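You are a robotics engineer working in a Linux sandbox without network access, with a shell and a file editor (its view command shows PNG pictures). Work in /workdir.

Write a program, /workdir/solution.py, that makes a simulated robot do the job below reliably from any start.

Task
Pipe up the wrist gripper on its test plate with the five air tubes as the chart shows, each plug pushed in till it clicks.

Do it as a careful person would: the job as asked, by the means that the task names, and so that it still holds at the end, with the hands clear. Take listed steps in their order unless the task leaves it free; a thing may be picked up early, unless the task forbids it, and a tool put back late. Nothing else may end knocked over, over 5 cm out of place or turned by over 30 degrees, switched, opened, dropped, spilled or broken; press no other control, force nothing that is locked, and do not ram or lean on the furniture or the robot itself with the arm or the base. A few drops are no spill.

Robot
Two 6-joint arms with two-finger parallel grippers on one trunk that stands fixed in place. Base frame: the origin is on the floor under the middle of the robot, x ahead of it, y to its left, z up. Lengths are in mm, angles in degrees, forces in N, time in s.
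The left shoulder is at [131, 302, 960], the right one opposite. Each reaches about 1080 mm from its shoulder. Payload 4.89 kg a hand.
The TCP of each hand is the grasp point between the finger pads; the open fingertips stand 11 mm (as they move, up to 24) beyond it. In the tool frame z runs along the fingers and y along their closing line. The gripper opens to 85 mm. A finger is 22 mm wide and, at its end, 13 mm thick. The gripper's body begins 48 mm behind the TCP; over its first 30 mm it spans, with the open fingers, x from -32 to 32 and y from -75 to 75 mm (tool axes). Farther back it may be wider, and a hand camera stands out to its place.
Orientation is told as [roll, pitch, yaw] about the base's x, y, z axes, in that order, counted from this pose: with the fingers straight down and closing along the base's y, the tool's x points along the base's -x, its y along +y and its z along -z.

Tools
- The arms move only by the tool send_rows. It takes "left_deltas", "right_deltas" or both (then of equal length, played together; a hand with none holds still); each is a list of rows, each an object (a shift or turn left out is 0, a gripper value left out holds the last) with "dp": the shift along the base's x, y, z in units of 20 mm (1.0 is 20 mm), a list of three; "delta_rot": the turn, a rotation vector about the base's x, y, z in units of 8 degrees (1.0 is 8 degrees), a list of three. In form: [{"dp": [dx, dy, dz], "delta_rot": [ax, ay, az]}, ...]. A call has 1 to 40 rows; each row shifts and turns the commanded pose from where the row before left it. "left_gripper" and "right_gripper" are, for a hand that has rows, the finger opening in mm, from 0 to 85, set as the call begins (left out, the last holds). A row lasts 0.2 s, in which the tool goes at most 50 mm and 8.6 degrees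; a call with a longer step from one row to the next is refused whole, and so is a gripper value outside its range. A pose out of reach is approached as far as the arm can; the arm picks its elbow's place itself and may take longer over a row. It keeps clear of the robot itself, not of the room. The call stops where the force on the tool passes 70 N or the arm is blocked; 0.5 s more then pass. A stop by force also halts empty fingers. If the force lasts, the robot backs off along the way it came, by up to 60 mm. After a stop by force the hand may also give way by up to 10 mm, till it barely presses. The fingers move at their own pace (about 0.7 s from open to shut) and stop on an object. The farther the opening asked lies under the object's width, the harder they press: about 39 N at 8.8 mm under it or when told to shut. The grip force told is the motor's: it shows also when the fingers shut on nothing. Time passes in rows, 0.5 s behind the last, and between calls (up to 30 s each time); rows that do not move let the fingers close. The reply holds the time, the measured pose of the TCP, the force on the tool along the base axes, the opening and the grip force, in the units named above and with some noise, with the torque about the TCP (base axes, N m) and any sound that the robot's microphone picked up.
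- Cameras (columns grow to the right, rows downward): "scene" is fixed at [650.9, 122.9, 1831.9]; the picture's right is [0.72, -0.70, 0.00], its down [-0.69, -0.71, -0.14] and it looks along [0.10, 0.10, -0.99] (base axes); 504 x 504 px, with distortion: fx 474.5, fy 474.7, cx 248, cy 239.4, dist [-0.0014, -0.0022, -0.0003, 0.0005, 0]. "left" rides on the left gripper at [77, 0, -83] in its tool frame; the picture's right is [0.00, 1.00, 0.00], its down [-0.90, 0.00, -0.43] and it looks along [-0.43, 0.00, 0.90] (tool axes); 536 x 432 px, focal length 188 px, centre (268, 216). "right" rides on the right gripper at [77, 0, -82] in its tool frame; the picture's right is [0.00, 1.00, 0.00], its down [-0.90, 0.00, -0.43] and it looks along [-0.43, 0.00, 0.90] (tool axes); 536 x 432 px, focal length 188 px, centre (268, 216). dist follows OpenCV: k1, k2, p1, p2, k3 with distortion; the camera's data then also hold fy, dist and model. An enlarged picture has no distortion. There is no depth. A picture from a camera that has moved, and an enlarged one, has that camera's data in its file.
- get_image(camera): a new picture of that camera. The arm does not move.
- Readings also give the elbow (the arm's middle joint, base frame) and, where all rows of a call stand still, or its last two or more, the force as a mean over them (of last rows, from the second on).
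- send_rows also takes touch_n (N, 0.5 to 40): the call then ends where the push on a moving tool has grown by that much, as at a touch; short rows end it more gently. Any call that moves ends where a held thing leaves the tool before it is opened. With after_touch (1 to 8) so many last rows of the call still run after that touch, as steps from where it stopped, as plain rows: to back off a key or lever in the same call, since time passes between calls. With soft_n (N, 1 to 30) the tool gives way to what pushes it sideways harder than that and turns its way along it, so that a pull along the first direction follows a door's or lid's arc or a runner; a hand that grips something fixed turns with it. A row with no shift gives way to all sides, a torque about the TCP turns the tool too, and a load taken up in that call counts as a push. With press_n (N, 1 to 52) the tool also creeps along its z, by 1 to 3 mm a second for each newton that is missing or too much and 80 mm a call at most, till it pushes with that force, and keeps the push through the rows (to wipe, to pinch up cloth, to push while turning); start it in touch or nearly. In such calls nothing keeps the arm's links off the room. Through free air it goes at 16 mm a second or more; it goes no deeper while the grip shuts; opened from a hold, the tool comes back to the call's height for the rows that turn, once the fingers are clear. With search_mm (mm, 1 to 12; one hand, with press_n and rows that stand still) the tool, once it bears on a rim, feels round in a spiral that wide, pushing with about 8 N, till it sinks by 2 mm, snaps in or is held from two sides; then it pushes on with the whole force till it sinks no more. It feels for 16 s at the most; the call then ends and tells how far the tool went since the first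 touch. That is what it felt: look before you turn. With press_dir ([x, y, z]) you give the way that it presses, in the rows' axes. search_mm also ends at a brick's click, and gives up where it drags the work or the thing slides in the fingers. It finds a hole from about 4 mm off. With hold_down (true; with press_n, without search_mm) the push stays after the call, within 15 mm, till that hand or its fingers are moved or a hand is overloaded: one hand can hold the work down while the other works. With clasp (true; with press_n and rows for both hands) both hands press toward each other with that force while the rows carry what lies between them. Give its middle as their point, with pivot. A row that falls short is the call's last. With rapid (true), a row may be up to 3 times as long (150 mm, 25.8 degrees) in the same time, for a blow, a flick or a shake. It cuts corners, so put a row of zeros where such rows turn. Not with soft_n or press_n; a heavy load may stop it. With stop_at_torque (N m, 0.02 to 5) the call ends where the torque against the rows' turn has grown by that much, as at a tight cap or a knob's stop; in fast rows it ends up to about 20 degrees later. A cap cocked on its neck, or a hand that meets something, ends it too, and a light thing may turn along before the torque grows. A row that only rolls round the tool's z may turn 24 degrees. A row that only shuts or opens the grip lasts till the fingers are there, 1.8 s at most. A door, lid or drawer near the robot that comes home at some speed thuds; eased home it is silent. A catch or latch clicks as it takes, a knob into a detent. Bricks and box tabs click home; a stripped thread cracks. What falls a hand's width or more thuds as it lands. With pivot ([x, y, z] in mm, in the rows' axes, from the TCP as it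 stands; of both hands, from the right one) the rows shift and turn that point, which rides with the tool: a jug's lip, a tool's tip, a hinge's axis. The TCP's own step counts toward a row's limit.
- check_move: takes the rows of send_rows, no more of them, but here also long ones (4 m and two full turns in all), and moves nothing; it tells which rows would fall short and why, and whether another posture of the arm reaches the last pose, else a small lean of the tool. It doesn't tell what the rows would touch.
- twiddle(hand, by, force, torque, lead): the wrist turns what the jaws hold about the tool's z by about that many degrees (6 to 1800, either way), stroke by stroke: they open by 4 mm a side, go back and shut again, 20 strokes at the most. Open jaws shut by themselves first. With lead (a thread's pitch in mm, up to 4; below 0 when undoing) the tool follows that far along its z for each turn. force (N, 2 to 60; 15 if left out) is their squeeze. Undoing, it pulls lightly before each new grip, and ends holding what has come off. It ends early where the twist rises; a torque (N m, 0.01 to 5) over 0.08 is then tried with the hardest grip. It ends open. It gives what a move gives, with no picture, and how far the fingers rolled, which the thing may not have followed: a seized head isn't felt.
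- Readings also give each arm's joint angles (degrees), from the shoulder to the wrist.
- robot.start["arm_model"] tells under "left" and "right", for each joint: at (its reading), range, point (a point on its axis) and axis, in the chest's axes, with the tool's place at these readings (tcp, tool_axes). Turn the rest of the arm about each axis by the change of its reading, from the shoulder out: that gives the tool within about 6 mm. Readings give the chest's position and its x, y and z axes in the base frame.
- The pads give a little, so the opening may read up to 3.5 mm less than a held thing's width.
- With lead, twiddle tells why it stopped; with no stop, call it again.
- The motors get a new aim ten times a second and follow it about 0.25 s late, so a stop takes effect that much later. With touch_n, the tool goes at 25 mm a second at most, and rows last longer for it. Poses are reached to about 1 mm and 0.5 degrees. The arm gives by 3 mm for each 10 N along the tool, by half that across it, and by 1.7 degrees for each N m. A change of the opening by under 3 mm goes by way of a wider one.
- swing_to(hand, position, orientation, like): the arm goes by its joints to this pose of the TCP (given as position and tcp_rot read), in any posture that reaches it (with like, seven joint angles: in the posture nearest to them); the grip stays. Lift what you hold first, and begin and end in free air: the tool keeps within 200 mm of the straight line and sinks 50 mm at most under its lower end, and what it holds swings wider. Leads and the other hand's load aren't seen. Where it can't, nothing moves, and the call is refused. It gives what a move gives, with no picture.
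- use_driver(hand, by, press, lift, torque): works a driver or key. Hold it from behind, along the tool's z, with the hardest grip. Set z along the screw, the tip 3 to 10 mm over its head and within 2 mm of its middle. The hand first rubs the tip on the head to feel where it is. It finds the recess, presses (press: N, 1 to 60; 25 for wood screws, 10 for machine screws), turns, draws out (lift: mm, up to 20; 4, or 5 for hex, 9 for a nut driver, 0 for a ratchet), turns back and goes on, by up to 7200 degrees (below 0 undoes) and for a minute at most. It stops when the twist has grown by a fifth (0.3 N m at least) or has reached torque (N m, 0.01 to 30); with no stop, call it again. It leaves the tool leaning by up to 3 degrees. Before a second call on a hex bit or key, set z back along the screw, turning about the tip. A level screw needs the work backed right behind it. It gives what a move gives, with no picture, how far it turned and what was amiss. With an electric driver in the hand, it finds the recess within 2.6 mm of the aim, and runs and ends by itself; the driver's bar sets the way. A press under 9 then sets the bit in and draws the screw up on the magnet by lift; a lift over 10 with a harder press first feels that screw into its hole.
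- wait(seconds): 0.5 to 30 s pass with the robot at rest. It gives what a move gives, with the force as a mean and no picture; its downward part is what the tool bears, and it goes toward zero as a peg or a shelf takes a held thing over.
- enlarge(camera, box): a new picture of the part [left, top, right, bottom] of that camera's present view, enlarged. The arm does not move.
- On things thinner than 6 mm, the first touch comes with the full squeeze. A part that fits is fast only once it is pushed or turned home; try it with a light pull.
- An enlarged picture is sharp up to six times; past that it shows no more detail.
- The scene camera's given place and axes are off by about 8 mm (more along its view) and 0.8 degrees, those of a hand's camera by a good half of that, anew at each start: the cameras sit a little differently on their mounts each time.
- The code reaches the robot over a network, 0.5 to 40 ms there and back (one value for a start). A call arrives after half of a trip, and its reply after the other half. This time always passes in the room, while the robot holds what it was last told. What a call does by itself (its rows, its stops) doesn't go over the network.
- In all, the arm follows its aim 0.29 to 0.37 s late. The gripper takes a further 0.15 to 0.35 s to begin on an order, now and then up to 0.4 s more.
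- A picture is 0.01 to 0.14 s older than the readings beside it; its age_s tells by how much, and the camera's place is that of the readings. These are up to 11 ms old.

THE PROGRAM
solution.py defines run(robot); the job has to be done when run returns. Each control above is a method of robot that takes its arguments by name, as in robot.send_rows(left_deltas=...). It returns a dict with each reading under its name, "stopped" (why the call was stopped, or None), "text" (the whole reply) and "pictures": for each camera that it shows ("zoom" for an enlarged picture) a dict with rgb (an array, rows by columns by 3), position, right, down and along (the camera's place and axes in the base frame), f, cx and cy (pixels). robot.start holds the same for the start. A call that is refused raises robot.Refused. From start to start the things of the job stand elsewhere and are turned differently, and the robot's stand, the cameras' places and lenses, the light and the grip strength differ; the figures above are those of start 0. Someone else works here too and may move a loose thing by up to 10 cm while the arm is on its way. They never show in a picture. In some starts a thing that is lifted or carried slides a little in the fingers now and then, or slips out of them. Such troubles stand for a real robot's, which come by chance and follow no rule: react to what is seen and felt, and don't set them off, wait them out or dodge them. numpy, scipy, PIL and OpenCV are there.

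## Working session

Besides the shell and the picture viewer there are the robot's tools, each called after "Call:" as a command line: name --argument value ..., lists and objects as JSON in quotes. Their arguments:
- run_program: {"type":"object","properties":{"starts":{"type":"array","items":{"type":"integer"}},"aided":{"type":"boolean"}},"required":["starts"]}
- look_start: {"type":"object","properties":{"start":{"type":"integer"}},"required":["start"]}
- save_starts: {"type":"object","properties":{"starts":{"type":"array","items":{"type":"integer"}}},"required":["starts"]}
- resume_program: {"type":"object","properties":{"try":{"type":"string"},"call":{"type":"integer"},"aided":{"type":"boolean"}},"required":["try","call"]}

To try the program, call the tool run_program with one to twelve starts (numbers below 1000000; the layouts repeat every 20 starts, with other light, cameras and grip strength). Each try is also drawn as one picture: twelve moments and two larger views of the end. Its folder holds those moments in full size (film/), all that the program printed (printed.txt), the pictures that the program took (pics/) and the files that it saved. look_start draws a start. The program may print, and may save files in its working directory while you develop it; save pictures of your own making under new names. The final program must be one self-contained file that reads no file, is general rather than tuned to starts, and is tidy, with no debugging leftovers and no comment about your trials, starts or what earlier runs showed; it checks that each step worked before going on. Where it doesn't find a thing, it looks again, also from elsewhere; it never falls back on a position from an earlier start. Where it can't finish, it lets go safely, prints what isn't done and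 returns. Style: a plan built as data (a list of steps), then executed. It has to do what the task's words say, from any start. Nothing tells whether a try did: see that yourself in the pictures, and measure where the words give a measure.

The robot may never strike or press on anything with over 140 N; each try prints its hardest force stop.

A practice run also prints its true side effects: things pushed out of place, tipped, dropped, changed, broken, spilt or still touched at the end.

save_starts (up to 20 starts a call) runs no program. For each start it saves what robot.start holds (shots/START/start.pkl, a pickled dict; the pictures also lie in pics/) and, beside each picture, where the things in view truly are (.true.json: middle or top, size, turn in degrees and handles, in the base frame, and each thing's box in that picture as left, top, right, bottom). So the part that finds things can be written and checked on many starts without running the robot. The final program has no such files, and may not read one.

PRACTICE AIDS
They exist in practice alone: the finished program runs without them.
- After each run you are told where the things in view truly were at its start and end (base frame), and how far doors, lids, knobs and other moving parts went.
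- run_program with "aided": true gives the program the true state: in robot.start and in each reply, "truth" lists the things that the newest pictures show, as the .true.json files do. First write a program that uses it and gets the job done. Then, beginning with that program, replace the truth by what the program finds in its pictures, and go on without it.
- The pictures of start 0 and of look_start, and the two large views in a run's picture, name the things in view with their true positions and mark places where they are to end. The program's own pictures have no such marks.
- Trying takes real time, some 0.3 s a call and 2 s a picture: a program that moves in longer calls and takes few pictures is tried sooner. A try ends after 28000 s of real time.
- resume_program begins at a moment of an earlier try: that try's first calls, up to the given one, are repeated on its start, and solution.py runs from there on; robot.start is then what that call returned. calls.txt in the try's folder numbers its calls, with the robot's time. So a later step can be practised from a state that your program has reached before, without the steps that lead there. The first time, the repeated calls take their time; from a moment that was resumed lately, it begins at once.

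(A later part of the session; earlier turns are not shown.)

```bash
cd /workdir; cat src/e_job.py
```

```text
# Camera poses for the surveys: heading, tilt, spin about the line of sight, distance.
SURVEYS = {
    'left': [(0, 35, 0, 330), (0, 40, 60, 260), (30, 40, 0, 240), (0, 58, 0, 260), (-30, 40, 0, 240),
             (0, 40, -60, 260), (0, 45, 0, 230), (0, 20, 0, 160), (0, 15, 0, 260)],
    'right': [(10, 45, 0, 300), (35, 40, 0, 250), (20, 45, 50, 290), (20, 58, 0, 250), (20, 45, -50, 290)],
}
# Places from which the left camera overlooks the bench; the first two show all of it.
LOOKOUTS = np.array([(-135, 260, 320), (-135, -190, 320), (-110, 380, 360), (-170, -280, 380), (-190, 10, 330)], float)

FINGERTIP, FINGER_HALF_WIDTH = 23.6, 11.0
OPENING, TUBE_OPENING = 20.0, 12.0
LOW, HIGH = 0.8, 4.7  # the fingertips' clearance over a free bench, and over one on which tubes lie
LEANS = (0, 5, 10, 15)  # how far the hand may lean forward against a plug that it takes
LOOK_HEIGHT = 85.0
SHED_HEIGHT = 230.0  # no loop of tube that clings to a finger can follow it so high
DRAG_HEIGHT, HOIST_HEIGHT = 15.0, 205.0
STAND_OFF = 8.0
OVERDRIVE = 8.0  # so far beyond a stop the hand is sent, to push on it with some 25 N


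def box_points(low, high):
    return grid(*[np.linspace(a, b, int((b - a) / 9) + 2) for a, b in zip(low, high)]).reshape(-1, 3)


def hand_bulk(opening):
    """Points that fill the hand, in tool axes: fingers, knuckles, links, body, connector and camera."""
    finger, knuckle, link = opening / 2 + np.array([13, 33, 63])
    return np.concatenate([box_points(*box) for box in (
        ((-11, -finger, -13), (11, finger, FINGERTIP)), ((-13, -knuckle, -36), (13, knuckle, -13)),
        ((-14, -link, -95), (14, link, -36)), ((-38, -40, -160), (38, 40, -50)), ((-57, -25, -120), (-35, 25, -85)),
        ((62, -22, -117), (97, 22, -84)))])


HANDS = {opening: hand_bulk(opening) for opening in (OPENING, TUBE_OPENING)}


@dataclass
class Sighting:
    score: float
    plugs: list
    view: View


@dataclass
class Grasp:
    arm: Arm
    position: np.ndarray
    axes: np.ndarray
    lean: float
    slack: float  # how much higher the fingers would still take hold


@dataclass
class Pull:
    """A way to move a loose tube: pinch it at point, lift it, take it to goal and turn it by twist."""
    cost: float
    colour: str
    point: np.ndarray
    goal: np.ndarray
    yaw: float
    twist: float
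    plug: Plug  # where its plug should then lie
    lift: float
    lead: np.ndarray  # from where, against the goal, the hand comes down


class Space:
    """The room that the rig and the other tubes leave for moving a tube. Its methods rate moves by costs."""

    def __init__(self, view, others, hanging, obstacles):
        self.room, self.hanging, self.obstacles = room_map(view, others), room_map(view, hanging), obstacles

    def nearness(self, points, margin):
        return ramp(self.room(points), margin, 0).mean(-1)

    def sweeping(self, starts, ends, low=True):
        """For going straight from starts to ends. Only what goes low meets the tubes that lie loose."""
        tracks = np.linspace(starts, ends, 14, axis=1)
        return np.linalg.norm(ends - starts, axis=-1) * (
            3 * low * self.nearness(tracks, 16) + 8 * ramp(self.hanging(tracks), 20, 0).mean(-1)
            + 2 * within(tracks, self.obstacles, 8).mean(-1))

    def lying(self, courses, waiting):
        """For coming to lie along these courses. A tube that is waiting for its turn is to stay well aside."""
        barrels = courses[:, 1]
        tubes = (600 * self.nearness(courses, 30) + 250 * self.nearness(courses[:, :4], 45)
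                 + 120 * ramp(self.room(courses).min(-1), 20, 8))
        fixtures = 30 * within(courses, self.obstacles + BEYOND, 8).sum(-1) + 120 * within(barrels, self.obstacles, 45)
        overhang = 2 * np.maximum(-270 - courses[..., 0].min(-1), 0) + 0.3 * np.abs(barrels[:, 0] + 20)
        in_the_way = 300 * ramp(np.abs(courses[..., 1]), 260, 160).mean(-1) + 40 * within(courses, [LANE], 25).sum(-1)
        return tubes + fixtures + overhang + waiting * in_the_way


def count_near(point, others, distance):
    return sum(np.linalg.norm((point - other)[:2]) < distance for other in others)


def is_short(colour):
    """Whether a tube can be lifted right off the bench."""
    return TUBE_LENGTHS[colour] < 1.5 * HOIST_HEIGHT


def tube_yaws(course):
    return bearing(np.gradient(course, axis=0))


def tangling(course, after):
    """The cost of pulls after which a loose tube's two legs lie too close, or would have passed through each other."""
    gaps = np.linalg.norm(after[:, :6, None] - after[:, None, -7:], axis=-1)
    side = np.cross(after[:, 0] - after[:, 2], after[:, -2] - after[:, 1])[:, 2]
    crossed = side * wrap(np.diff(tube_yaws(course))).sum() > 0
    return 8 * np.maximum(42 - gaps[:, 1].min(-1), 0) + 10 * np.maximum(15 - gaps.min((1, 2)), 0) + 300 * crossed


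def list_pulls(colour, course, indices, goals, twists, after, costs, lift, leads):
    yaws = wrap(tube_yaws(course), 180)
    plugs = [Plug(points[0], bearing(points[0] - points[2])) for points in after]
    return [Pull(cost, colour, course[i], goal, yaws[i], twist, plug, lift, lead)
            for cost, i, goal, twist, plug, lead in zip(costs, indices, goals, twists, plugs, leads)
            if within(plug.front, [HANDY_AREA])]


def other_colours(colour):
    return [other for other in COLOURS if other != colour]


class Job:
    def __init__(self, robot):
        self.robot, self.frame = robot, Frame()
        self.left, self.right = (Arm(robot, name, self.frame) for name in ('left', 'right'))
        self.arms = [self.left]  # those whose cameras are calibrated
        self.entered = {}  # port: the colour of the plug that sticks in it
        self.clicked = set()
        self.last_seen = {}  # colour: place
        self.pinched = []  # places at which tubes have been pulled
        self.mouth = np.zeros(3)  # of the present step's port
        self.leans = LEANS  # those with which the hand reaches it
        self.random = np.random.default_rng(0)

    # Getting one's bearings

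    def wide_pictures(self):
        """One picture of the bench after another, first from the scene camera and then from the left hand."""
        yield self.robot.start['pictures']['scene']
        self.left.park()
        yield self.robot.get_image(camera='scene')['pictures']['scene']
        for side in (150, 0, 300, -150):
            self.left.travel(*self.frame.from_base(self.left.chest + (720, side, 190), DOWN), rest=2)
            yield self.robot.get_image(camera='left')['pictures']['left']

    def locate_rig(self):
        self.right.park()
        for picture in self.wide_pictures():
            try:
                self.frame.origin, self.frame.axes = spot_rig(picture)
                self.left.mount = np.zeros(6)
                return survey(self.left, SURVEYS['left'], rig_too=True)
            except Trouble as trouble:
                print(f'Looking for the rig: {trouble}.')
        raise Trouble('the rig was not found')

    def calibrate_right(self):
        self.left.park()
        try:
            survey(self.right, SURVEYS['right'], rig_too=False)
            self.arms.append(self.right)
        except Trouble as trouble:
            print(f'Going on with one hand: {trouble}.')
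        self.right.park()

    def ports_of(self, colour):
        return [port for port, other in self.entered.items() if other == colour]

    def loose_ends(self, colour):
        return 2 - len(self.ports_of(colour))

    def plugged_boxes(self, colour=None):
        return [(PORTS[port] - (32, 7, 7), PORTS[port] + (0, 7, 7))
                for port in (self.ports_of(colour) if colour else self.entered)]

    def is_clear(self, position, axes, opening=OPENING):
        return not within(position + HANDS[opening] @ axes.T, [*RIG.values(), *BEYOND, *self.plugged_boxes()], 3.0).any()

    # Finding plugs

    def overlook(self, lookout, middle=None):
        axes = attitude(tilt=8)
        self.left.travel(lookout - axes @ Arm.CAMERA_PLACE, axes, rest=1, grip=85)
        return self.left.look(np.array([lookout[0] + 120, lookout[1] if middle is None else middle, BENCH]), 1.5)

    def loose_plugs(self, view, colour):
        fingers = [(view.position + (70, low, -110), view.position + (110, low + 45, -20)) for low in (-80, 35)]
        screens = [*RIG.values(), *BEYOND, *self.plugged_boxes(colour), *fingers]
        plugs = spot_plugs([view], colour, (0, view.position[1]), (240, 330), [BENCH + RADIUS], screens)
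        return [plug for plug in plugs if len(trace_tube(view, colour, plug.at(-31), plug.yaw + 180)) > 4]

    def sight(self, colour, lookout, phantoms):
        """The likeliest loose plugs of a colour, as seen from a lookout. Each phantom counts against its place."""
        view = self.overlook(lookout)
        ranks = [(plug.score - 0.2 * count_near(plug.front, phantoms, 15), plug)
                 for plug in self.loose_plugs(view, colour)]
        ranks = sorted((rank for rank in ranks if rank[0] > 0.5), key=lambda rank: -rank[0])
        return Sighting(ranks[0][0] if ranks else 0, [plug for _, plug in ranks[:self.loose_ends(colour)]], view)

    def search(self, colour, phantoms):
        """Overlooks the bench from one place after another until a tube shows, and then from right above it."""
        side, best = self.last_seen.get(colour, LOOKOUTS[0])[1], Sighting(-1, [], None)
        for count, lookout in enumerate([*sorted(LOOKOUTS[:2], key=lambda place: abs(place[1] - side)), *LOOKOUTS[2:]]):
            best = max(best, self.sight(colour, lookout, phantoms), key=lambda sighting: sighting.score)
            if best.score > (0.5 if count else 0.9):
                self.last_seen[colour] = best.plugs[0].front
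                above = np.clip(best.plugs[0].at(-100), LOOKOUTS[1], LOOKOUTS[0])
                if abs(above[1] - best.view.position[1]) > 150:
                    return max(self.sight(colour, above, phantoms), best, key=lambda sighting: sighting.score > 0)
                break
        return best

    def close_views(self, plug, axes):
        """Two views of a plug from close above it, the second from where the hand goes down."""
        arm, above = self.left, plug.at(HOLD) + (0, 0, LOOK_HEIGHT + 18)
        aside = sorted((above + 100 * side * axes[:, 1] + (0, 0, 25) for side in (1, -1)),
                       key=lambda place: abs(abs(place[1]) - 250))
        aside = [place for place in aside if self.is_clear(place, axes) and arm.reaches(place, axes)]
        arm.travel(aside[0] if aside else above + axes @ (70, 0, -30), axes, rest=1, grip=OPENING)
        first = arm.look(plug.at(HOLD), 2.5)
        arm.move(above, rest=1)
        return [first, arm.look(plug.at(HOLD), 2.5)]

    def measure(self, views, plug, colour):
        """The exact pose of the plug that was spotted, or None if there is none."""
        heights = BENCH + RADIUS + np.arange(0, 43, 6)
        guesses = spot_plugs(views, colour, plug.at(HOLD)[:2], (55, 55), heights, self.plugged_boxes(colour))
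        for guess in sorted(guesses, key=lambda guess: np.linalg.norm(guess.front - plug.front)):
            fits = [fit_plug(start, views, colour) for start in (guess, Plug(guess.at(-27), wrap(guess.yaw + 180)))]
            fitted, match = max(fits, key=lambda fit: fit[1] + 0.1 * fit[0].axes[:, 0] @ plug.axes[:, 0])
            sighted = views[-1].onto(fitted.at(HOLD), BENCH + RADIUS)
            if (match > 0.5 and np.linalg.norm(sighted - plug.at(HOLD)) < 45 and abs(fitted.pitch) < 45
                    and 2 < fitted.at(HOLD)[2] - BENCH < 60):
                if fitted.at(HOLD)[2] < BENCH + RADIUS + 1 and abs(fitted.pitch) < 8:
                    return Plug(sighted - HOLD * heading(fitted.yaw), fitted.yaw)
                return fitted
        return None

    # Taking hold

    def barrel_grasp(self, plug, clearance=LOW):
        """The most upright way for the left hand to take a plug by its barrel, or None."""
        for lean in self.leans:
            tilt = np.radians(plug.pitch + lean)
            axes = attitude(plug.yaw, plug.pitch + lean)
            room = max(plug.at(HOLD)[2] - BENCH, RADIUS) - clearance - FINGER_HALF_WIDTH * abs(np.sin(tilt))
            depth = min(room / np.cos(tilt), 6.1)  # how far the fingertips reach past the plug's axis
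            position = plug.at(HOLD) + (depth - FINGERTIP) * axes[:, 2]
            if depth > 0.5 and self.is_clear(position, axes) and self.left.reaches(position + LOOK_HEIGHT * Z, axes):
                return Grasp(self.left, position, axes, lean, depth - 1.3)
        return None

    def tube_grasp(self, arm, point, yaw):
        """A way to pinch a tube, or None."""
        for lean, depth in ((0, 26), (0, 10), (7, 10)):
            axes = attitude(yaw, lean)
            height = max(BENCH + 0.5 + 0.12 * lean, point[2] - depth)
            position = np.r_[point[:2], height] - FINGERTIP * axes[:, 2]
            if self.is_clear(position, axes, TUBE_OPENING) and arm.reaches(position + LOOK_HEIGHT * Z, axes):
                return Grasp(arm, position, axes, lean, point[2] - height)
        return None

    def take(self, grasp, opening, widths):
        """Goes down by feel, shuts the fingers, and checks by their gap that they hold the right thing."""
        arm, hover = grasp.arm, grasp.position + 18 * Z
        if not arm.move(hover + 30 * Z, grasp.axes, grip=opening):
            raise Trouble('the hand does not reach it')
        arm.move(hover, step=15, rest=1)
        arm.settle_at(hover, 1.0)
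        arm.nudge(-16.5 * Z, step=5, rest=2, touch_n=8)
        for _ in range(4):
            error = grasp.position - arm.pose[0]
            if arm.force[2] > 4 or abs(error[2]) < 0.4:
                break
            arm.nudge(np.clip(error, -2, 2), rest=2)
        if arm.pose[0][2] - grasp.position[2] > max(grasp.slack, 0.6):
            raise Trouble('the fingers met something on the way down')
        if arm.force[2] > 4:
            arm.nudge((0.3 * arm.force[2] + 0.4) * Z)
        if not widths[0] < arm.grip(0) < widths[1]:
            raise Trouble(f'the fingers shut to {arm.width} mm')

    @staticmethod
    def let_go(arm, opening=OPENING, height=CLEAR_HEIGHT):
        if arm.width < opening - 2:
            arm.grip(opening)
        if arm.aim[0][2] < height:
            arm.move([*arm.aim[0][:2], height], step=25)

    def pick(self, spotted, colour):
        """Takes a plug by its barrel and gives its pose, or None if a closer look shows no plug there."""
        views = self.close_views(spotted, self.barrel_grasp(spotted).axes)
        plug = self.measure(views, spotted, colour)
        if plug:
            crowding = clutter(views, plug.at(HOLD), plug.yaw, (-12, 13), (10, 28), np.min)
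            grasp = (crowding > 0.025 and self.barrel_grasp(plug, HIGH)) or self.barrel_grasp(plug)
            if not grasp or crowding > 0.225:
                raise Trouble('the hand does not get at the plug')
< truncated lines 304-451 >
...f.right:
            self.left.park()
        try:
            self.make_pull(pull, grasp)
        finally:
            self.let_go(grasp.arm, TUBE_OPENING, SHED_HEIGHT if self.entered else CLEAR_HEIGHT)
            if grasp.arm is self.right:
                self.right.park()
        return True

    def clear_lane(self, wanted, view):
        """Pulls a tube aside that would be buried under those that go in before it. Tells whether it did."""
        def is_in_lane(colour, course):
            return (within(course, [LANE], 30) if is_short(colour) else within(course[[2, -2]], [LANE])).any()

        courses = self.courses_of([other for other in other_colours(wanted) if not self.ports_of(other)], view)
        courses = {colour: course for colour, course in courses.items()
                   if len(course) > 20 and is_in_lane(colour, course)}
        return bool(courses) and self.drag(wanted, courses, view)

    def make_room(self, wanted):
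        for _ in range(3):
            try:
                if not self.clear_lane(wanted, self.overlook(LOOKOUTS[1], LOOKOUTS[1][1] + 40)):
                    return
            except Trouble as trouble:
                print(f'Clearing the bench in front of the rig: {trouble}.')

    def inner_first(self, colour, plugs, view):
        """Of a tube's two loose plugs the one next to the port is to go in first: the other then trails outside.

        The way that the tube bends tells which leg is the left one, since the legs may lie crossed.
        """
        if len(plugs) < 2:
            return plugs
        first, second = plugs
        leg = trace_tube(view, colour, first.at(-31), first.yaw + 180)
        bend = wrap(np.diff(tube_yaws(leg))).sum()
        side = -bend if abs(bend) > 120 else (second.front - first.front) @ first.axes[:, 1]
        return plugs if side * ((first.front + second.front) / 2 - self.mouth)[1] > 0 else plugs[::-1]

    def takeable(self, plugs, tried, choosy):
        """Those of a tube's loose plugs that the hand should get at where they lie."""
        if choosy and len(plugs) == 2:
            plugs = plugs[:1] if np.linalg.norm(plugs[0].at(HOLD) - plugs[1].at(HOLD)) > 25 else []
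        return [plug for plug in plugs if self.barrel_grasp(plug) and not count_near(plug.front, tried, 20)]

    def untangle(self, colour, plugs, view, stuck, choosy):
        """Makes a pull if a tube is stuck where it lies, or if another one covers it. Tells whether it did."""
        def surcharge(pull):  # it is best to lift the upper tube off, close to the crossing
            if pull.colour == colour:
                return 0 if stuck else 150
            crossing = course[cdist(course, covering[pull.colour]).min(1).argmin()]
            return 1.5 * max(np.linalg.norm(pull.point - crossing) - 60, 0)

        course = self.free_course(colour, plugs, view)
        if course is None:
            return False
        covering = self.covering_tubes(colour, course, view) if choosy else {}
        return bool(covering or stuck) and self.drag(colour, {colour: course, **covering}, view, surcharge)

    def fetch(self, colour):
        """Ends with a plug of this colour in the left hand, and gives its pose as it was taken."""
        tried, phantoms = [], []  # places at which no plug could be taken, and at which there was none
        for attempt in range(14):
            sighting, choosy = self.search(colour, phantoms), attempt < 5
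            plugs = self.inner_first(colour, sighting.plugs, sighting.view)
            options = self.takeable(plugs, tried, choosy)
            try:
                if attempt < 3 and self.clear_lane(colour, sighting.view):
                    tried = []
                elif self.untangle(colour, options or plugs, sighting.view, not options, choosy):
                    tried = []
                elif options:
                    tried.append(options[0].front)
                    plug = self.pick(options[0], colour)
                    if plug:
                        return plug
                    phantoms.append(options[0].front)
                elif plugs:
                    tried, phantoms = [], phantoms + [plug.front for plug in plugs]
                else:
                    break
            except Trouble as trouble:
                print(f'Taking the {colour} tube: {trouble}.')
                self.let_go(self.left)
        raise Trouble(f'no {colour} plug could be taken')

    # Plugging in

    def carry(self, position, axes=None, step=25, **options):
        arrived = self.left.move(position, axes, step=step, **options)
        if self.left.width < 10:
            raise Trouble('the plug slipped out of the fingers')
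        if not arrived:
            raise Trouble('the hand was stopped on its way')

    @staticmethod
    def hand_pose(held, tip):
        """The hand's pose that lays a held plug level along the ports, its stem's tip at a point."""
        return tip - turn(0, held.pitch, 0) @ held.at(STEM_LENGTH), attitude(tilt=-held.pitch)

    def cruising_height(self, port):
        """The height at which the hand takes a plug over the tubes that are in, to a port."""
        return max(PORTS[other][2] for other in (port, *self.entered)) + 43

    def bring(self, held, port):
        """Carries a plug to the front of a port. It comes in from the side, so that the other end lags behind."""
        position, axes = self.hand_pose(held, PORTS[port] - STAND_OFF * X)
        here, height = self.left.pose[0], self.cruising_height(port)
        corner = np.array([position[0] - 12, here[1], height])
        self.carry((*here[:2], max(height, here[2] + 45)), step=15)
        if self.left.reaches(corner + 20 * X, axes):
            self.carry(corner, axes)
        self.carry((corner[0], position[1], height), axes)
        self.carry(position + 25 * Z, step=15)
        self.carry(position, step=5, touch_n=12)

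    def hold_view(self, held):
        """A close view of the plug between the fingers, in the hand's axes: forward, left, up."""
        arm = self.left
        view = arm.look(arm.pose[0] + arm.pose[1] @ DOWN @ held.at(-6), 6)
        view.position, view.axes = arm.camera(np.zeros(3), DOWN)
        return view

    @staticmethod
    def check_hold(view, held, colour):
        """Measures how the plug sits between the fingers now."""
        fitted, match = fit_held(held, view, colour)
        if match < 0.55 or not -24 < fitted.pitch < 14:
            raise Trouble('the plug has slid too far in the fingers')
        shift = (fitted.at(STEM_LENGTH) - held.at(STEM_LENGTH)) * (1, 0, 1)
        sight = unit((held.at(STEM_LENGTH) - view.position) * (1, 0, 1))
        across = shift - (shift @ sight) * sight  # one view tells little about depth
        if np.linalg.norm(across) < 1.2 and np.linalg.norm(shift) < 4 and abs(fitted.pitch - held.pitch) < 3.5:
            return Plug(held.front + across, 0.0, held.pitch)
        return Plug(fitted.front * (1, 0, 1), 0.0, fitted.pitch)

    def shake_off(self, position, axes, side, duck):
        """Gets a tube on this side of the stem out of the way, by ducking under it or by brushing it aside."""
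        brush = [(0, 0, 35), (0, -45 * side, 35), (0, -45 * side, -4), (0, 0, -4)]
        if duck or not self.is_clear(position + brush[2], axes):
            brush = [(-40, 0, 0), (-40, 0, -8), (0, 0, -8)]
        for offset in brush:
            self.carry(position + offset, axes, step=8, touch_n=12)

    def line_up(self, held, colour, port):
        """Holds the plug before a port, with no tube caught under its stem. Gives its pose between the fingers."""
        snags = 0
        for _ in range(5):
            view = self.hold_view(held)
            held, before = self.check_hold(view, held, colour), held
            position, axes = self.hand_pose(held, PORTS[port] - STAND_OFF * X)
            if not self.left.reaches(position + (STAND_OFF + 25) * X, axes):
                raise Trouble('the plug has turned too far in the fingers')
            side = snagged_side(view, held, colour)
            if side and snags < 3:
                self.shake_off(position, axes, side, duck=snags == 1)
                snags += 1
            elif np.linalg.norm(held.at(STEM_LENGTH) - before.at(STEM_LENGTH)) < 3:
                break
            self.carry(position, axes, step=5)
        return held

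    def enter(self, held, colour, port):
        """Puts the plug's stem into a port. Gives the hand's place at which the stem entered."""
        arm = self.left
        for attempt in range(3):
            held = self.line_up(held, colour, port)
            position, axes = self.hand_pose(held, PORTS[port])
            self.carry(position - 4 * X, axes, step=5, rest=1)
            arm.settle_at(position - 4 * X, (1.0, 0.4, 0.4))
            self.carry(arm.aim[0] + 8 * X, step=2, rest=2)
            if attempt and arm.force[0] < -9:
                arm.nudge(-5 * X, step=2)
                arm.nudge(0 * X, rest=4, press_n=4, press_dir=list(self.frame.axes[:, 0]), search_mm=5)
                arm.move(arm.aim[0] + (arm.aim[1] - axes) @ DOWN @ held.at(STEM_LENGTH), axes, rest=2)
            if (arm.pose[0] - position)[0] > 1.5 and arm.force[0] > -9:
                return position
            self.carry(arm.aim[0] + (position[0] - STAND_OFF - arm.aim[0][0]) * X, step=3)
            self.carry(position - STAND_OFF * X, axes)
        raise Trouble('the stem did not find the bore')

    def push(self, port, depth):
        """Pushes along the port till the hand is sent to depth, listens for the click, and lets go."""
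        arm, clicks = self.left, self.left.clicks
        arm.nudge((depth - arm.pose[0][0]) * X, step=2, rest=2)
        arm.nudge((0.15 * arm.force[0] - 0.5) * X, step=3)
        if arm.clicks > clicks:
            self.clicked.add(port)
        self.let_go(arm)

    def lay_down(self, port, side):
        """Lays what the left hand holds on the bench beside the rig."""
        arm, axes = self.left, attitude(50 * side)
        spot, height = np.array([-60, 200 * side, BENCH + FINGERTIP + 3]), self.cruising_height(port)
        arm.move((arm.aim[0][0] - 5, arm.aim[0][1], max(height, arm.aim[0][2])), step=10)
        arm.move((*spot[:2], height), axes, step=25)
        arm.move(spot + 25 * Z, step=25)
        arm.move(spot, step=5, touch_n=5)

    def seat_gaps(self, ports):
        """How far the barrels in these ports stand off their mouths; None for one that doesn't show."""
        middle = np.mean([PORTS[port] for port in ports], 0) - 15 * X
        views = []
        for side in (1, -1):
            self.left.travel(middle + (-10, 50 * side, 120), DOWN, rest=1, grip=85)
            views.append(self.left.look(middle, 2.5 if len(ports) == 1 else 1.5))
        gaps = {}
        for port in ports:
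            fits = [fit_plug(Plug(PORTS[port] - gap * X, 0.0), views, self.entered[port]) for gap in (0, 8)]
            plug, match = max(fits, key=lambda fit: fit[1])
            offset = PORTS[port] - plug.front
            gaps[port] = offset[0] if match > 0.35 and np.linalg.norm(offset[1:]) < 4 else None
        return gaps

    def press_home(self, port):
        """Pushes a plug that sticks in its port home by its tail, with the fingers nearly shut round the tube."""
        arm, gap = self.left, self.seat_gaps([port])[port]
        if gap is None or gap > STEM_LENGTH:
            del self.entered[port]
            raise Trouble('the plug is not in its port')
        home = PORTS[port] + (-29.2 - FINGER_HALF_WIDTH, 0, 17.5)
        start = home - (gap + 4) * X
        arm.travel(start + 30 * Z, DOWN, grip=20)
        arm.move(start, step=5, touch_n=10)
        arm.settle_at(start, 0.7)
        arm.grip(9)
        self.push(port, home[0] + OVERDRIVE)
        if port not in self.clicked:
            gap = self.seat_gaps([port])[port]
            if gap is None or gap > 1.5:
                raise Trouble('the plug did not click')
            self.clicked.add(port)

    def connect(self, colour, port):
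        if port not in self.entered:
            self.mouth = PORTS[port]
            self.leans = [lean for lean in LEANS if self.left.reaches(self.mouth + (13, 0, 18), attitude(tilt=lean))]
            plug = self.fetch(colour)
            position, axes = self.left.pose
            forward, _, up = (axes @ DOWN).T @ plug.axes[:, 0]
            held = Plug((axes @ DOWN).T @ (plug.front - position) * (1, 0, 1), 0.0, np.degrees(np.arctan2(up, forward)))
            try:
                self.bring(held, port)
                position = self.enter(held, colour, port)
            except Trouble:
                if self.left.width > 1.5:
                    self.lay_down(port, np.sign(plug.front[1]))
                raise
            self.entered[port] = colour
            self.push(port, position[0] + STEM_LENGTH + OVERDRIVE)
        if port not in self.clicked:
            self.press_home(port)

    def inspect(self):
        """Looks over all plugs, and strikes off those that are no longer home. Tubes may hide one that is."""
        def is_off(gap):
            return self.left.pops + self.right.pops > 0 if gap is None else gap > 3

        for height in sorted({PORTS[port][2] for port in self.clicked}):
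            gaps = self.seat_gaps([port for port in PORTS if port in self.clicked and PORTS[port][2] == height])
            for port, gap in gaps.items():
                if is_off(gap) and is_off(self.seat_gaps([port])[port]):
                    self.clicked.remove(port)

    # The whole job

    def open_steps(self, steps):
        return [(colour, port) for colour, port in steps if port not in self.clicked]

    def execute(self, steps):
        """Does the steps in order; one that fails is tried again after the others."""
        for _ in range(3):
            failed = set()
            for colour, port in self.open_steps(steps):
                try:
                    if colour not in failed:
                        self.connect(colour, port)
                except (Trouble, self.robot.Refused) as trouble:
                    print(f'The {colour} tube to {port}: {trouble}.')
                    failed.add(colour)
                    self.let_go(self.left)

    def finish(self):
        for arm in (self.right, self.left):
            self.let_go(arm)
            arm.park()


def run(robot):
    job, steps = Job(robot), [step for stage in PLAN for step in stage]
    try:
        job.locate_rig()
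        job.calibrate_right()
        job.make_room(steps[0][0])
        for stage in PLAN:
            job.execute(stage)
        job.inspect()
        for _ in range(2):
            if job.open_steps(steps):
                job.execute(steps)
                job.inspect()
    except (Trouble, robot.Refused) as trouble:
        print(f'Stopping: {trouble}.')
    finally:
        job.finish()
    for colour, port in job.open_steps(steps):
        print(f'Not done: the {colour} tube to {port}.')
```

```bash
cd /workdir; sed -n 300,455p src/e_job.py
```

```text
            crowding = clutter(views, plug.at(HOLD), plug.yaw, (-12, 13), (10, 28), np.min)
            grasp = (crowding > 0.025 and self.barrel_grasp(plug, HIGH)) or self.barrel_grasp(plug)
            if not grasp or crowding > 0.225:
                raise Trouble('the hand does not get at the plug')
            self.take(grasp, OPENING, (11, 15.4))
        return plug

    # Freeing plugs that can't be taken where they lie

    def free_course(self, colour, plugs, view):
        """The course of a tube from the tip of a loose plug on, as far as it is free to move, or None."""
        ports, length = self.ports_of(colour), int(TUBE_LENGTHS[colour] / PACE)
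        legs = [trace_tube(view, colour, plug.at(-31), plug.yaw + 180) for plug in plugs if plug.score > 0.8]
        if ports and not legs:  # the loose end doesn't show, so the tube is followed from its port
            course = trace_tube(view, colour, PORTS[ports[0]] - 40 * X, 180.0)
            legs = [course[-3::-1]] if len(course) > 0.75 * length else []
        if ports or len(legs) == 2:  # each leg ends at the bend, unless it has to make up for the other one
            legs = [leg[:max(length // 2 - 1, 0 if ports else length - 5 - len(other))] for leg, other in zip(legs, legs[::-1])]
        legs = [np.r_[leg[0] + np.arange(PLUG_POINTS, 0, -1)[:, None] * (leg[0] - leg[2]) / 2, leg] for leg in legs]
        return np.concatenate([leg[::way] for leg, way in zip(legs, (1, -1))]) if legs else None

    def covering_tubes(self, colour, course, view):
        """The free courses of the loose tubes that lie on top of this one. Lifting it would take them along."""
        exposed = course[3:PLUG_POINTS + 17] if self.ports_of(colour) else course[3:-3]
        gaps = interruptions(view, colour, exposed)
        if len(exposed) < PLUG_POINTS + 14:  # it was lost from sight early
            gaps = np.r_[gaps, course[-1:]]
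        others = [other for other in other_colours(colour)
                  if self.loose_ends(other) and (room_map(view, [other])(gaps) < 7).any()]
        return {other: theirs for other, theirs in self.courses_of(others, view).items() if cdist(theirs, gaps).min() < 30}

    def courses_of(self, colours, view):
        """The free courses of those of these tubes that show clearly, by colour."""
        courses = {}
        for colour in colours:
            plugs = [plug for plug in self.loose_plugs(view, colour) if plug.score > 0.8][:self.loose_ends(colour)]
            if plugs and plugs[0].score > 0.85:
                self.last_seen[colour] = plugs[0].front
                courses[colour] = self.free_course(colour, plugs, view)
        return courses

    def pinch_costs(self, course, views, anchored):
        """The cost of pinching a tube at each point of its course."""
        yaws, costs = wrap(tube_yaws(course), 180), np.full(len(course), np.inf)
        for i in range(PLUG_POINTS + 1, len(course) - (1 if anchored else PLUG_POINTS + 1), 2):
            if any(self.tube_grasp(arm, course[i], yaws[i]) for arm in self.arms):
                share = clutter(views, course[i], yaws[i], (-14, 15), (6, 21), np.mean)
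                costs[i] = 1500 * share + 200 * ramp(share, 0.01, 0.05) + 150 * count_near(course[i], self.pinched, 20)
        return costs

    def slides(self, colour, course, pinch_costs, space, waiting):
        """Draws ways to slide a tube over the bench, and rates the likelier ones by where it would come to lie."""
        anchors = [PORTS[port] - 30 * X for port in self.ports_of(colour)]
        indices = self.random.integers(len(course), size=20000)
        ways, distances, twists = self.random.uniform((-180, 30, -50), (180, 220, 50), (len(indices), 3)).T
        goals = course[indices] + distances[:, None] * heading(ways)
        pushed = (heading(ways) @ course.T).max(1) - (heading(ways) * course[indices]).sum(1)
        costs = pinch_costs[indices] + space.sweeping(course[indices], goals) + 0.8 * np.maximum(pushed - 50, 0)
        costs[~within(goals, [WORK_AREA])] = np.inf
        for anchor in anchors:
            leash = 0.9 * (TUBE_LENGTHS[colour] - PACE * (indices - PLUG_POINTS))
            costs[np.linalg.norm(goals - anchor, axis=1) > leash] = np.inf
        chosen = np.argsort(costs + self.random.uniform(0, 150, len(costs)))[:min(900, np.isfinite(costs).sum())]
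        if not len(chosen):
            return []
        indices, goals, twists = indices[chosen], goals[chosen], twists[chosen]
        after = after_pulls(course, anchors, indices, goals - course[indices], twists)
        costs = (costs[chosen] + 0.1 * distances[chosen] + 0.3 * np.abs(twists)
                 + space.sweeping(course[[2]], after[:, 1]) + space.lying(after, waiting))
        if not anchors:
            costs += space.sweeping(course[[-2]], after[:, -1]) + tangling(course, after)
        return list_pulls(colour, course, indices, goals, twists, after, costs, DRAG_HEIGHT, 0 * goals)

    def hoists(self, colour, course, pinch_costs, space):
        """Draws ways to lift a short tube over the others and to lay it down on the far left, and rates them."""
        indices = self.random.integers(len(course), size=6000)
        indices = indices[np.isfinite(pinch_costs[indices])]
        xs, ys, twists = self.random.uniform((-160, 260, -40), (60, 450, 40), (len(indices), 3)).T
        goals, bend = np.c_[xs, ys, course[indices, 2]], course[cdist(course, course[[0, -1]]).min(1).argmax()]
        after = np.array([goal + (course[::2] - course[i]) @ turn(0, 0, twist).T
                          for i, goal, twist in zip(indices, goals, twists)])
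        off_bend = np.linalg.norm(course[indices] - bend, axis=1)
        costs = (pinch_costs[indices] + 2 * np.abs(off_bend - 45) + 0.3 * np.abs(twists) + 0.8 * (450 - ys)
                 + space.sweeping(course[indices], goals, low=False) + space.lying(after, True))
        # The plug of the far leg lands first. Coming down from its side leaves the two legs apart.
        along = heading(bearing(course[[0, -1]].mean(0) - bend) + twists)
        across = np.cross(Z, along)
        across *= np.sign(((after.mean(1) - goals) * across).sum(1))[:, None]
        return list_pulls(colour, course, indices, goals, twists, after, costs, HOIST_HEIGHT, 60 * along + 50 * across)

    def pulls(self, colour, course, views, waiting):
        """Rated ways to take a tube to a free place."""
        others, anchored = other_colours(colour), bool(self.ports_of(colour))
        hanging = [other for other in others if self.ports_of(other)]
        space = Space(views[0], others, hanging, [RIG['plate'], *self.plugged_boxes()])
        pinch_costs = self.pinch_costs(course, views, anchored)
        if not np.isfinite(pinch_costs).any():
            return []
        pulls = self.slides(colour, course, pinch_costs, space, waiting)
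        if waiting and is_short(colour) and not anchored:  # slid along, it is apt to hook into a longer tube's bend
            pulls = [replace(pull, cost=pull.cost + 400) for pull in pulls]
            pulls += self.hoists(colour, course, pinch_costs, space)
        return pulls

    def can_pull(self, grasp, pull):
        shift = (pull.goal + pull.lead - pull.point) * (1, 1, 0)
        way = [(grasp.position + pull.lift * Z + share * shift, turn(0, 0, share * pull.twist) @ grasp.axes)
               for share in (0, 0.25, 0.5, 0.75, 1)]
        return (all(self.is_clear(*pose, TUBE_OPENING) for pose in way[1:])
                and self.is_clear(way[-1][0] - pull.lead - (pull.lift - DRAG_HEIGHT) * Z, way[-1][1], TUBE_OPENING)
                and grasp.arm.reaches(*way[0]) and grasp.arm.reaches(*way[-1])
                and grasp.arm.reaches(pull.goal + CLEAR_HEIGHT * Z, way[-1][1]))

    def choose_pull(self, pulls, wanted):
        """The first of the pulls that a hand can make, and its grasp."""
        for pull in pulls:
            if pull.colour != wanted or self.barrel_grasp(pull.plug):
                grasps = filter(None, [self.tube_grasp(arm, pull.point, pull.yaw) for arm in self.arms])
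                for grasp in sorted(grasps, key=lambda grasp: grasp.lean):
                    if self.can_pull(grasp, pull):
                        return pull, grasp
        return None, None

    def make_pull(self, pull, grasp):
        arm, axes = grasp.arm, turn(0, 0, pull.twist) @ grasp.axes
        arm.travel(grasp.position + LOOK_HEIGHT * Z, grasp.axes, rest=1, grip=TUBE_OPENING)
        found = fit_tube(arm.look(pull.point, 2.5), pull.colour, pull.point, pull.yaw)
        grasp = found and self.tube_grasp(arm, *found)
        if not grasp:
            raise Trouble('the tube is no longer there')
        self.take(grasp, TUBE_OPENING, (0.8, 5.5))
        floor = arm.aim[0][2] + 4
        arm.nudge(pull.lift * Z, step=20)
        start = arm.aim[0]
        if arm.move(np.r_[(pull.goal + pull.lead)[:2], start[2]], axes, step=15, touch_n=10):
            arm.move(np.r_[pull.goal[:2], floor], step=10, touch_n=5)
        else:  # the tube has come taut
            arm.nudge(0.3 * (start - arm.aim[0]), step=15)
            arm.move(np.r_[arm.aim[0][:2], floor], step=10, touch_n=5)
        self.last_seen[pull.colour] = pull.plug.front

    def drag(self, wanted, courses, view, surcharge=lambda pull: 0):
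        """Pinches one of these tubes and takes it to a free place. Tells whether it found a way."""
        middle = np.concatenate(list(courses.values()))[:, 1].mean()
        views = [view, self.overlook(view.position - np.copysign(130, view.position[1]) * Y, middle)]
        pulls = [pull for colour, course in courses.items()
                 for pull in self.pulls(colour, raise_course(course, views, colour), views, colour != wanted)]
        pull, grasp = self.choose_pull(sorted(pulls, key=lambda pull: pull.cost + surcharge(pull)), wanted)
        if not pull:
            return False
        self.pinched.append(pull.point)
        if grasp.arm is self.right:
            self.left.park()
        try:
            self.make_pull(pull, grasp)
        finally:
```

```bash
cd /workdir; cat src/a_head.py src/b_arm.py
```

```text
"""Pipes up the wrist gripper on its test plate with five air tubes.

Lengths are in mm, angles in degrees, forces in N. All planning is done in the rig's frame, which is
measured at the outset: its origin lies between the mouths of the gripper's ports, x points into the
ports, y to the left and z up.
"""
from dataclasses import dataclass, replace

import cv2
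import numpy as np
from numpy.lib.stride_tricks import sliding_window_view
from scipy.optimize import least_squares
from scipy.spatial.distance import cdist
from scipy.spatial.transform import Rotation

# The piping chart as a list of stages, each a list of steps. A tube arches from the manifold over the gripper's
# ports, so those that it will cover come first. No loose end is left lying where the next tubes are drawn across.
PLAN = [
    [('yellow', 'RIGHT OPEN'), ('red', 'RIGHT GRIP'), ('yellow', 'B'), ('red', 'A')],
    [('green', 'LEFT GRIP'), ('green', 'C')],
    [('black', 'LEFT OPEN'), ('black', 'D')],
    [('blue', 'AIR'), ('blue', 'P')],
]
TUBE_LENGTHS = {'blue': 280, 'red': 450, 'yellow': 450, 'green': 450, 'black': 450}
COLOURS = list(TUBE_LENGTHS)

# The rig's build: the mouths of its ports, and its solid parts as boxes (lowest and highest corner).
PORTS = {name: np.array(place, float) for name, place in {
    'LEFT OPEN': (0, 88, 0), 'LEFT GRIP': (0, 46, 0), 'RIGHT GRIP': (0, -46, 0), 'RIGHT OPEN': (0, -88, 0),
    'AIR': (84, 106, 67), 'P': (84, 48, 67), 'A': (84, 10, 67), 'B': (84, -28, 67), 'C': (84, -66, 67),
    'D': (84, -104, 67)}.items()}
BENCH = -33.0
BENCH_HEIGHT = 750.0  # a usual bench's, only to aim the first look
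RIG = {
    'plate': ((-2, -145, BENCH), (148, 145, -25)),
    'left ports': ((0, 34, -25), (18, 100, 12)),
    'right ports': ((0, -100, -25), (18, -34, 12)),
    'gripper': ((18, -113, -25), (69, 113, 17)),
    'jaws': ((22, -139, -25), (65, 139, 12)),
    'flange': ((23, -20, -25), (64, 20, 25)),
    'manifold ports': ((84, -116, -25), (102, 118, 79)),
    'manifold': ((102, -123, -25), (143, 127, 83)),
    'valves': ((143, -100, -25), (170, 10, 83)),
}
# The hands keep to the clear part of the bench around the rig; the charts and other fixtures stand beyond it.
BEYOND = [((229, -700, BENCH), (400, 260, 330)), ((170, -700, BENCH), (400, -375, 330)),
          ((-220, -700, BENCH), (400, -415, 130)), ((-220, 490, BENCH), (400, 700, 130))]
WORK_AREA = ((-185, -330, BENCH - 5), (150, 440, 100))
HANDY_AREA = ((-130, -300, BENCH - 5), (120, 420, 0))
LANE = ((-150, -128, BENCH - 5), (0, 128, 100))  # in front of the rig, where the tubes will hang
CLEAR_HEIGHT = 135.0

# A plug as circles (place along its axis from the barrel's front, radius).
BARREL = ((0, 6.5), (-0.5, 7), (-25, 7), (-29.7, 4))
STEM = ((0, 3), (13.5, 3), (14, 2.5))
RADIUS, STEM_LENGTH, TUBE_RADIUS = 7.0, 14.0, 2.0
HOLD = -15.5  # where the pads' middle takes the barrel
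PACE = 8.0  # between the points of a tube's course
PLUG_POINTS = 5  # so many of them a plug takes up
TUBE_FRICTION, PLUG_FRICTION = 1e-5, 3e-5  # on the bench, for each 16 mm, over the bending stiffness
# Hues against the bench's own colour, as log(red / green) + j log(blue / green).
HUES = {'blue': -0.63 + 0.13j, 'red': 0.98 - 0.1j, 'yellow': 0.15 - 0.8j, 'green': -0.63 - 0.49j, 'steel': 0.1 - 0.1j}

DOWN = np.diag([-1.0, 1.0, -1.0])
X, Y, Z = np.eye(3)


class Trouble(Exception):
    """A step did not work out."""


def turn(*vector):
    return Rotation.from_rotvec(np.radians(vector)).as_matrix()


def turn_vector(matrix):
    return np.degrees(Rotation.from_matrix(matrix).as_rotvec())


def attitude(yaw=0.0, tilt=0.0, roll=0.0):
    """Tool axes with the fingers pointing down, leaning forward by tilt and heading along yaw."""
    return turn(0, 0, yaw) @ turn(0, -tilt, 0) @ turn(roll, 0, 0) @ DOWN


def unit(vector):
    return vector / np.linalg.norm(vector, axis=-1, keepdims=True)


def heading(yaw):
    return np.stack([np.cos(np.radians(yaw)), np.sin(np.radians(yaw)), np.zeros_like(yaw)], -1)


def bearing(vector):
    return np.degrees(np.arctan2(vector[..., 1], vector[..., 0]))


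def wrap(angle, period=360):
    return (angle + period / 2) % period - period / 2


def grid(*axes):
    return np.stack(np.meshgrid(*axes, indexing='ij'), -1).astype(float)


def sample(image, uv):
    """Interpolates an image at pixel positions; what lies outside of it reads as its border."""
    uv = np.asarray(uv, np.float32)
    count = uv.size // 2
    rows = np.resize(uv, (count // 1024 + 1, 1024, 2))
    values = cv2.remap(image, rows, None, cv2.INTER_LINEAR, borderMode=cv2.BORDER_REPLICATE)
    return values.reshape((-1,) + image.shape[2:])[:count].reshape(uv.shape[:-1] + image.shape[2:])


def ramp(value, low, high):
    return np.clip((value - low) / (high - low), 0, 1)


def within(points, boxes, margin=0.0):
    """Which points lie in any of the boxes."""
    inside = np.zeros(points.shape[:-1], bool)
    for low, high in boxes:
        inside |= ((points > np.subtract(low, margin)) & (points < np.add(high, margin))).all(-1)
    return inside


class Frame:
    """The rig's frame within the robot's base frame."""

    def __init__(self):
        self.origin, self.axes = np.zeros(3), np.eye(3)

    def shift(self, offset, yaw):
        self.origin, self.axes = self.origin + self.axes @ offset, self.axes @ turn(0, 0, yaw)

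    def from_base(self, position, axes):
        return self.axes.T @ (position - self.origin), self.axes.T @ axes

    def to_base(self, position, axes):
        return self.origin + self.axes @ position, self.axes @ axes


class View:
    """A picture and the camera that took it (axes: right, down, along)."""

    def __init__(self, picture, position, axes, bench_colour=None):
        self.rgb, self.bench_colour = picture['rgb'].astype(np.float32), bench_colour
        self.f, self.centre = picture['f'], np.array([picture['cx'], picture['cy']])
        self.position, self.axes, self.maps = position, axes, {}

    def project(self, points):
        local = (np.asarray(points) - self.position) @ self.axes
        return self.centre + self.f * local[..., :2] / np.maximum(local[..., 2:], 1.0)

    def onto(self, point, height):
        """Where the line of sight through a point meets a level plane."""
        ray = point - self.position
        return self.position + ray * (height - self.position[2]) / ray[..., 2:]

    def shows(self, uv):
        return ((uv >= 0) & (uv <= np.array(self.rgb.shape[1::-1]) - 1)).all(-1)

    def read(self, image, points, unseen=0.0):
        """The values of an image of this view at points in space."""
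        uv = self.project(points)
        return np.where(self.shows(uv).T, sample(image, uv).T, unseen).T

    def likeness(self, colour):
        """How much each pixel looks like a tube of this colour, or like a plug's steel stem, from 0 to 1."""
        if colour not in self.maps:
            red, green, blue = np.log((cv2.GaussianBlur(self.rgb, (0, 0), 0.6) + 8) / (self.bench_colour + 8)).T
            hue, light = red - green + 1j * (blue - green), np.max([red, green, blue], 0)
            if colour == 'black':  # it is a little warmer than the shadows on the bench
                dark = light + 3 * (blue - red)
                thin = cv2.morphologyEx(dark, cv2.MORPH_BLACKHAT, np.ones((9, 9)))  # blur makes thin things paler
                thin *= 0.5 + 0.6 * ramp(cv2.dilate(np.abs(hue), np.ones((5, 5))), 0.45, 0.25)  # not a tube's shadow
                like = ramp(light, -0.25, -0.55) * ramp(dark - thin, -0.8, -1.2) * ramp(np.abs(hue), 0.45, 0.3)
                gloss = ramp(blue - red, -0.06, -0.12) * ramp(np.abs(hue), 0.45, 0.3)  # a streak along the barrel
                like = np.maximum(like, gloss * cv2.morphologyEx(like, cv2.MORPH_CLOSE, np.ones((13, 13))))
            elif colour == 'steel':
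                like = ramp(light, -1.0, -0.6) * ramp(np.abs(hue - HUES[colour]), 0.3, 0.15)
            else:
                hue = hue / HUES[colour]
                like = ramp(hue.real, 0.25, 0.65) * ramp(np.abs(np.angle(hue, deg=True)), 26, 16)
            self.maps[colour] = np.ascontiguousarray(like.T, np.float32)
        return self.maps[colour]

    def hidden(self, points, boxes, margin):
        """Which points lie in or behind any of the boxes."""
        rays = points - self.position + 1e-9
        behind = np.zeros(points.shape[:-1], bool)
        for low, high in boxes:
            near, far = ((np.add(side, pad) - self.position) / rays for side, pad in ((low, -margin), (high, margin)))
            behind |= np.minimum(near, far).max(-1) < np.minimum(np.maximum(near, far).min(-1), 1)
        return behind


class Chain:
    """An arm's kinematics, to tell which poses it reaches."""

    def __init__(self, model, chest):
        joints = [i for i, axis in enumerate(model['axis']) if any(axis)]
        self.rest, self.limits, self.axes, points = (
            np.array(model[key], float)[joints] for key in ('at', 'range', 'axis', 'point'))
        self.points, self.tcp, self.tool = points + chest, model['tcp'] + chest, np.array(model['tool_axes']).T
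        self.limits[2, 0] = 15  # the elbow stays bent

    def forward(self, angles):
        axes, shift, points, directions = np.eye(3), np.zeros(3), [], []
        turns = Rotation.from_rotvec(self.axes * np.radians(angles - self.rest)[:, None]).as_matrix()
        for joint, point, axis in zip(turns, self.points, self.axes):
            points.append(axes @ point + shift)
            directions.append(axes @ axis)
            shift, axes = shift + axes @ (point - joint @ point), axes @ joint
        return axes @ self.tcp + shift, axes @ self.tool, np.array(points), np.array(directions)

    def reaches(self, position, axes):
        angles = self.rest
        for _ in range(30):
            tcp, tool, points, directions = self.forward(angles)
            error = np.r_[position - tcp, 300 * np.radians(turn_vector(axes @ tool.T))]
            if np.linalg.norm(error) < 1:
                return True
            jacobian = np.r_[np.cross(directions, tcp - points).T, 300 * directions.T]
            step = np.degrees(jacobian.T @ np.linalg.solve(jacobian @ jacobian.T + 100 * np.eye(6), error))
            angles = np.clip(angles + step * min(1, 20 / np.abs(step).max()), *self.limits.T)
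        return False


class Arm:
    """One arm with its gripper and camera, commanded in the rig's frame."""

    CAMERA_PLACE = np.array([77.0, 0.0, -82.5])
    CAMERA_AXES = turn(0, -25.5, 0) @ turn(0, 0, 90)

    def __init__(self, robot, name, frame):
        self.robot, self.name, self.frame, self.reply = robot, name, frame, robot.start
        self.chest = np.array(robot.start['chest position'], float)
        self.chain = Chain(robot.start['arm_model'][name], self.chest)
        self.lens = robot.start['pictures'][name]
        self.mount = np.zeros(6)  # how the camera sits off its nominal place: a shift and a turn
        self.commanded = self.measured
        self.bench_colour = None
        self.clicks = self.pops = 0

    @property
    def measured(self):
        angles = self.reply[self.name + '_tcp_rot']
        return (np.array(self.reply[self.name + '_position'], float),
                Rotation.from_euler('xyz', angles, degrees=True).as_matrix() @ DOWN)

    @property
    def pose(self):
        return self.frame.from_base(*self.measured)

    @property
    def aim(self):
        return self.frame.from_base(*self.commanded)

    @property
    def width(self):
        return self.reply[self.name + '_gripper_width']

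    @property
    def force(self):
        return self.frame.axes.T @ self.reply[self.name + '_ft_force']

    def reaches(self, position, axes):
        return self.chain.reaches(*self.frame.to_base(position, axes))

    def wrist_turn(self, position, axes):
        """How far a pose (base frame) has the hand turned against the arm's own heading."""
        return wrap(bearing(axes[:, 1]) - 90 - bearing(position - self.chain.points[0]))

    def move(self, position, axes=None, step=45.0, rest=0, grip=None, **options):
        """Goes straight to a pose, by step mm a row, and tells whether the move ran to its end."""
        goal = self.frame.to_base(np.asarray(position, float), self.aim[1] if axes is None else axes)
        swing = self.wrist_turn(*goal) - self.wrist_turn(*self.commanded)
        if abs(swing) > 160:  # the shorter way round might take the wrist against its stop
            for _ in range(2):
                self.move(self.aim[0], turn(0, 0, swing / 3) @ self.aim[1])
        shift, twist = goal[0] - self.commanded[0], turn_vector(goal[1] @ self.commanded[1].T)
        count = int(max(np.linalg.norm(shift) / step, np.linalg.norm(twist) / 8)) + 1
        rows = [{'dp': list(shift / count / 20), 'delta_rot': list(twist / count / 8)}] * count + [{}] * rest
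        if grip is not None:
            options[self.name + '_gripper'] = grip
        for first in range(0, len(rows), 40):
            self.reply = self.robot.send_rows(**{self.name + '_deltas': rows[first:first + 40]}, **options)
            text = self.reply['text']
            sounds = ' '.join(line for line in text.splitlines() if 'heard' in line)
            self.clicks += 'snap' in sounds or 'click' in sounds
            self.pops += 'pop' in sounds
            if self.reply['stopped'] or 'out of reach' in text or 'search_mm' in options:
                self.commanded = self.measured
                return False
        self.commanded = goal
        return True

    def nudge(self, offset, **options):
        return self.move(self.aim[0] + offset, **options)

    def settle_at(self, position, tolerance):
        """Corrects the small error that a move leaves."""
        for _ in range(4):
            error = position - self.pose[0]
            if (np.abs(error) < tolerance).all():
                return
            self.nudge(error, rest=1)
        if np.linalg.norm(position - self.pose[0]) > 2:
            raise Trouble(f'the {self.name} hand did not get to its place')

    def grip(self, opening):
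        self.nudge(np.zeros(3), grip=opening, rest=4)
        return self.width

    def camera(self, position, axes, mount=None):
        mount = self.mount if mount is None else mount
        return position + axes @ (self.CAMERA_PLACE + mount[:3]), axes @ turn(*mount[3:]) @ self.CAMERA_AXES

    def look(self, target, zoom):
        """An enlarged picture around a point."""
        size = np.array(self.lens['rgb'].shape[1::-1])
        middle = View(self.lens, *self.camera(*self.pose)).project(target)
        corner = np.clip(middle - size / zoom / 2, 0, size - size / zoom)
        box = [round(float(value)) for value in (*corner, *(corner + size / zoom))]
        picture = self.robot.enlarge(camera=self.name, box=box)['pictures']['zoom']
        view = View(picture, *self.camera(*self.pose), self.bench_colour)
        view.hand = self.measured
        return view

    def travel(self, position, axes, **options):
        """Goes to a pose by way of a height that is clear of the rig and its tubes."""
        here = self.aim[0]
        if np.linalg.norm((position - here)[:2]) > 1 and min(here[2], position[2]) < CLEAR_HEIGHT:
            if here[2] < CLEAR_HEIGHT:
                self.move([*here[:2], CLEAR_HEIGHT])
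            if position[2] < CLEAR_HEIGHT:
                self.move([*position[:2], CLEAR_HEIGHT], axes)
        return self.move(position, axes, **options)

    def park(self):
        side = 1 if self.name == 'left' else -1
        self.travel(*self.frame.from_base(self.chest + (480, 440 * side, 100), DOWN))
```

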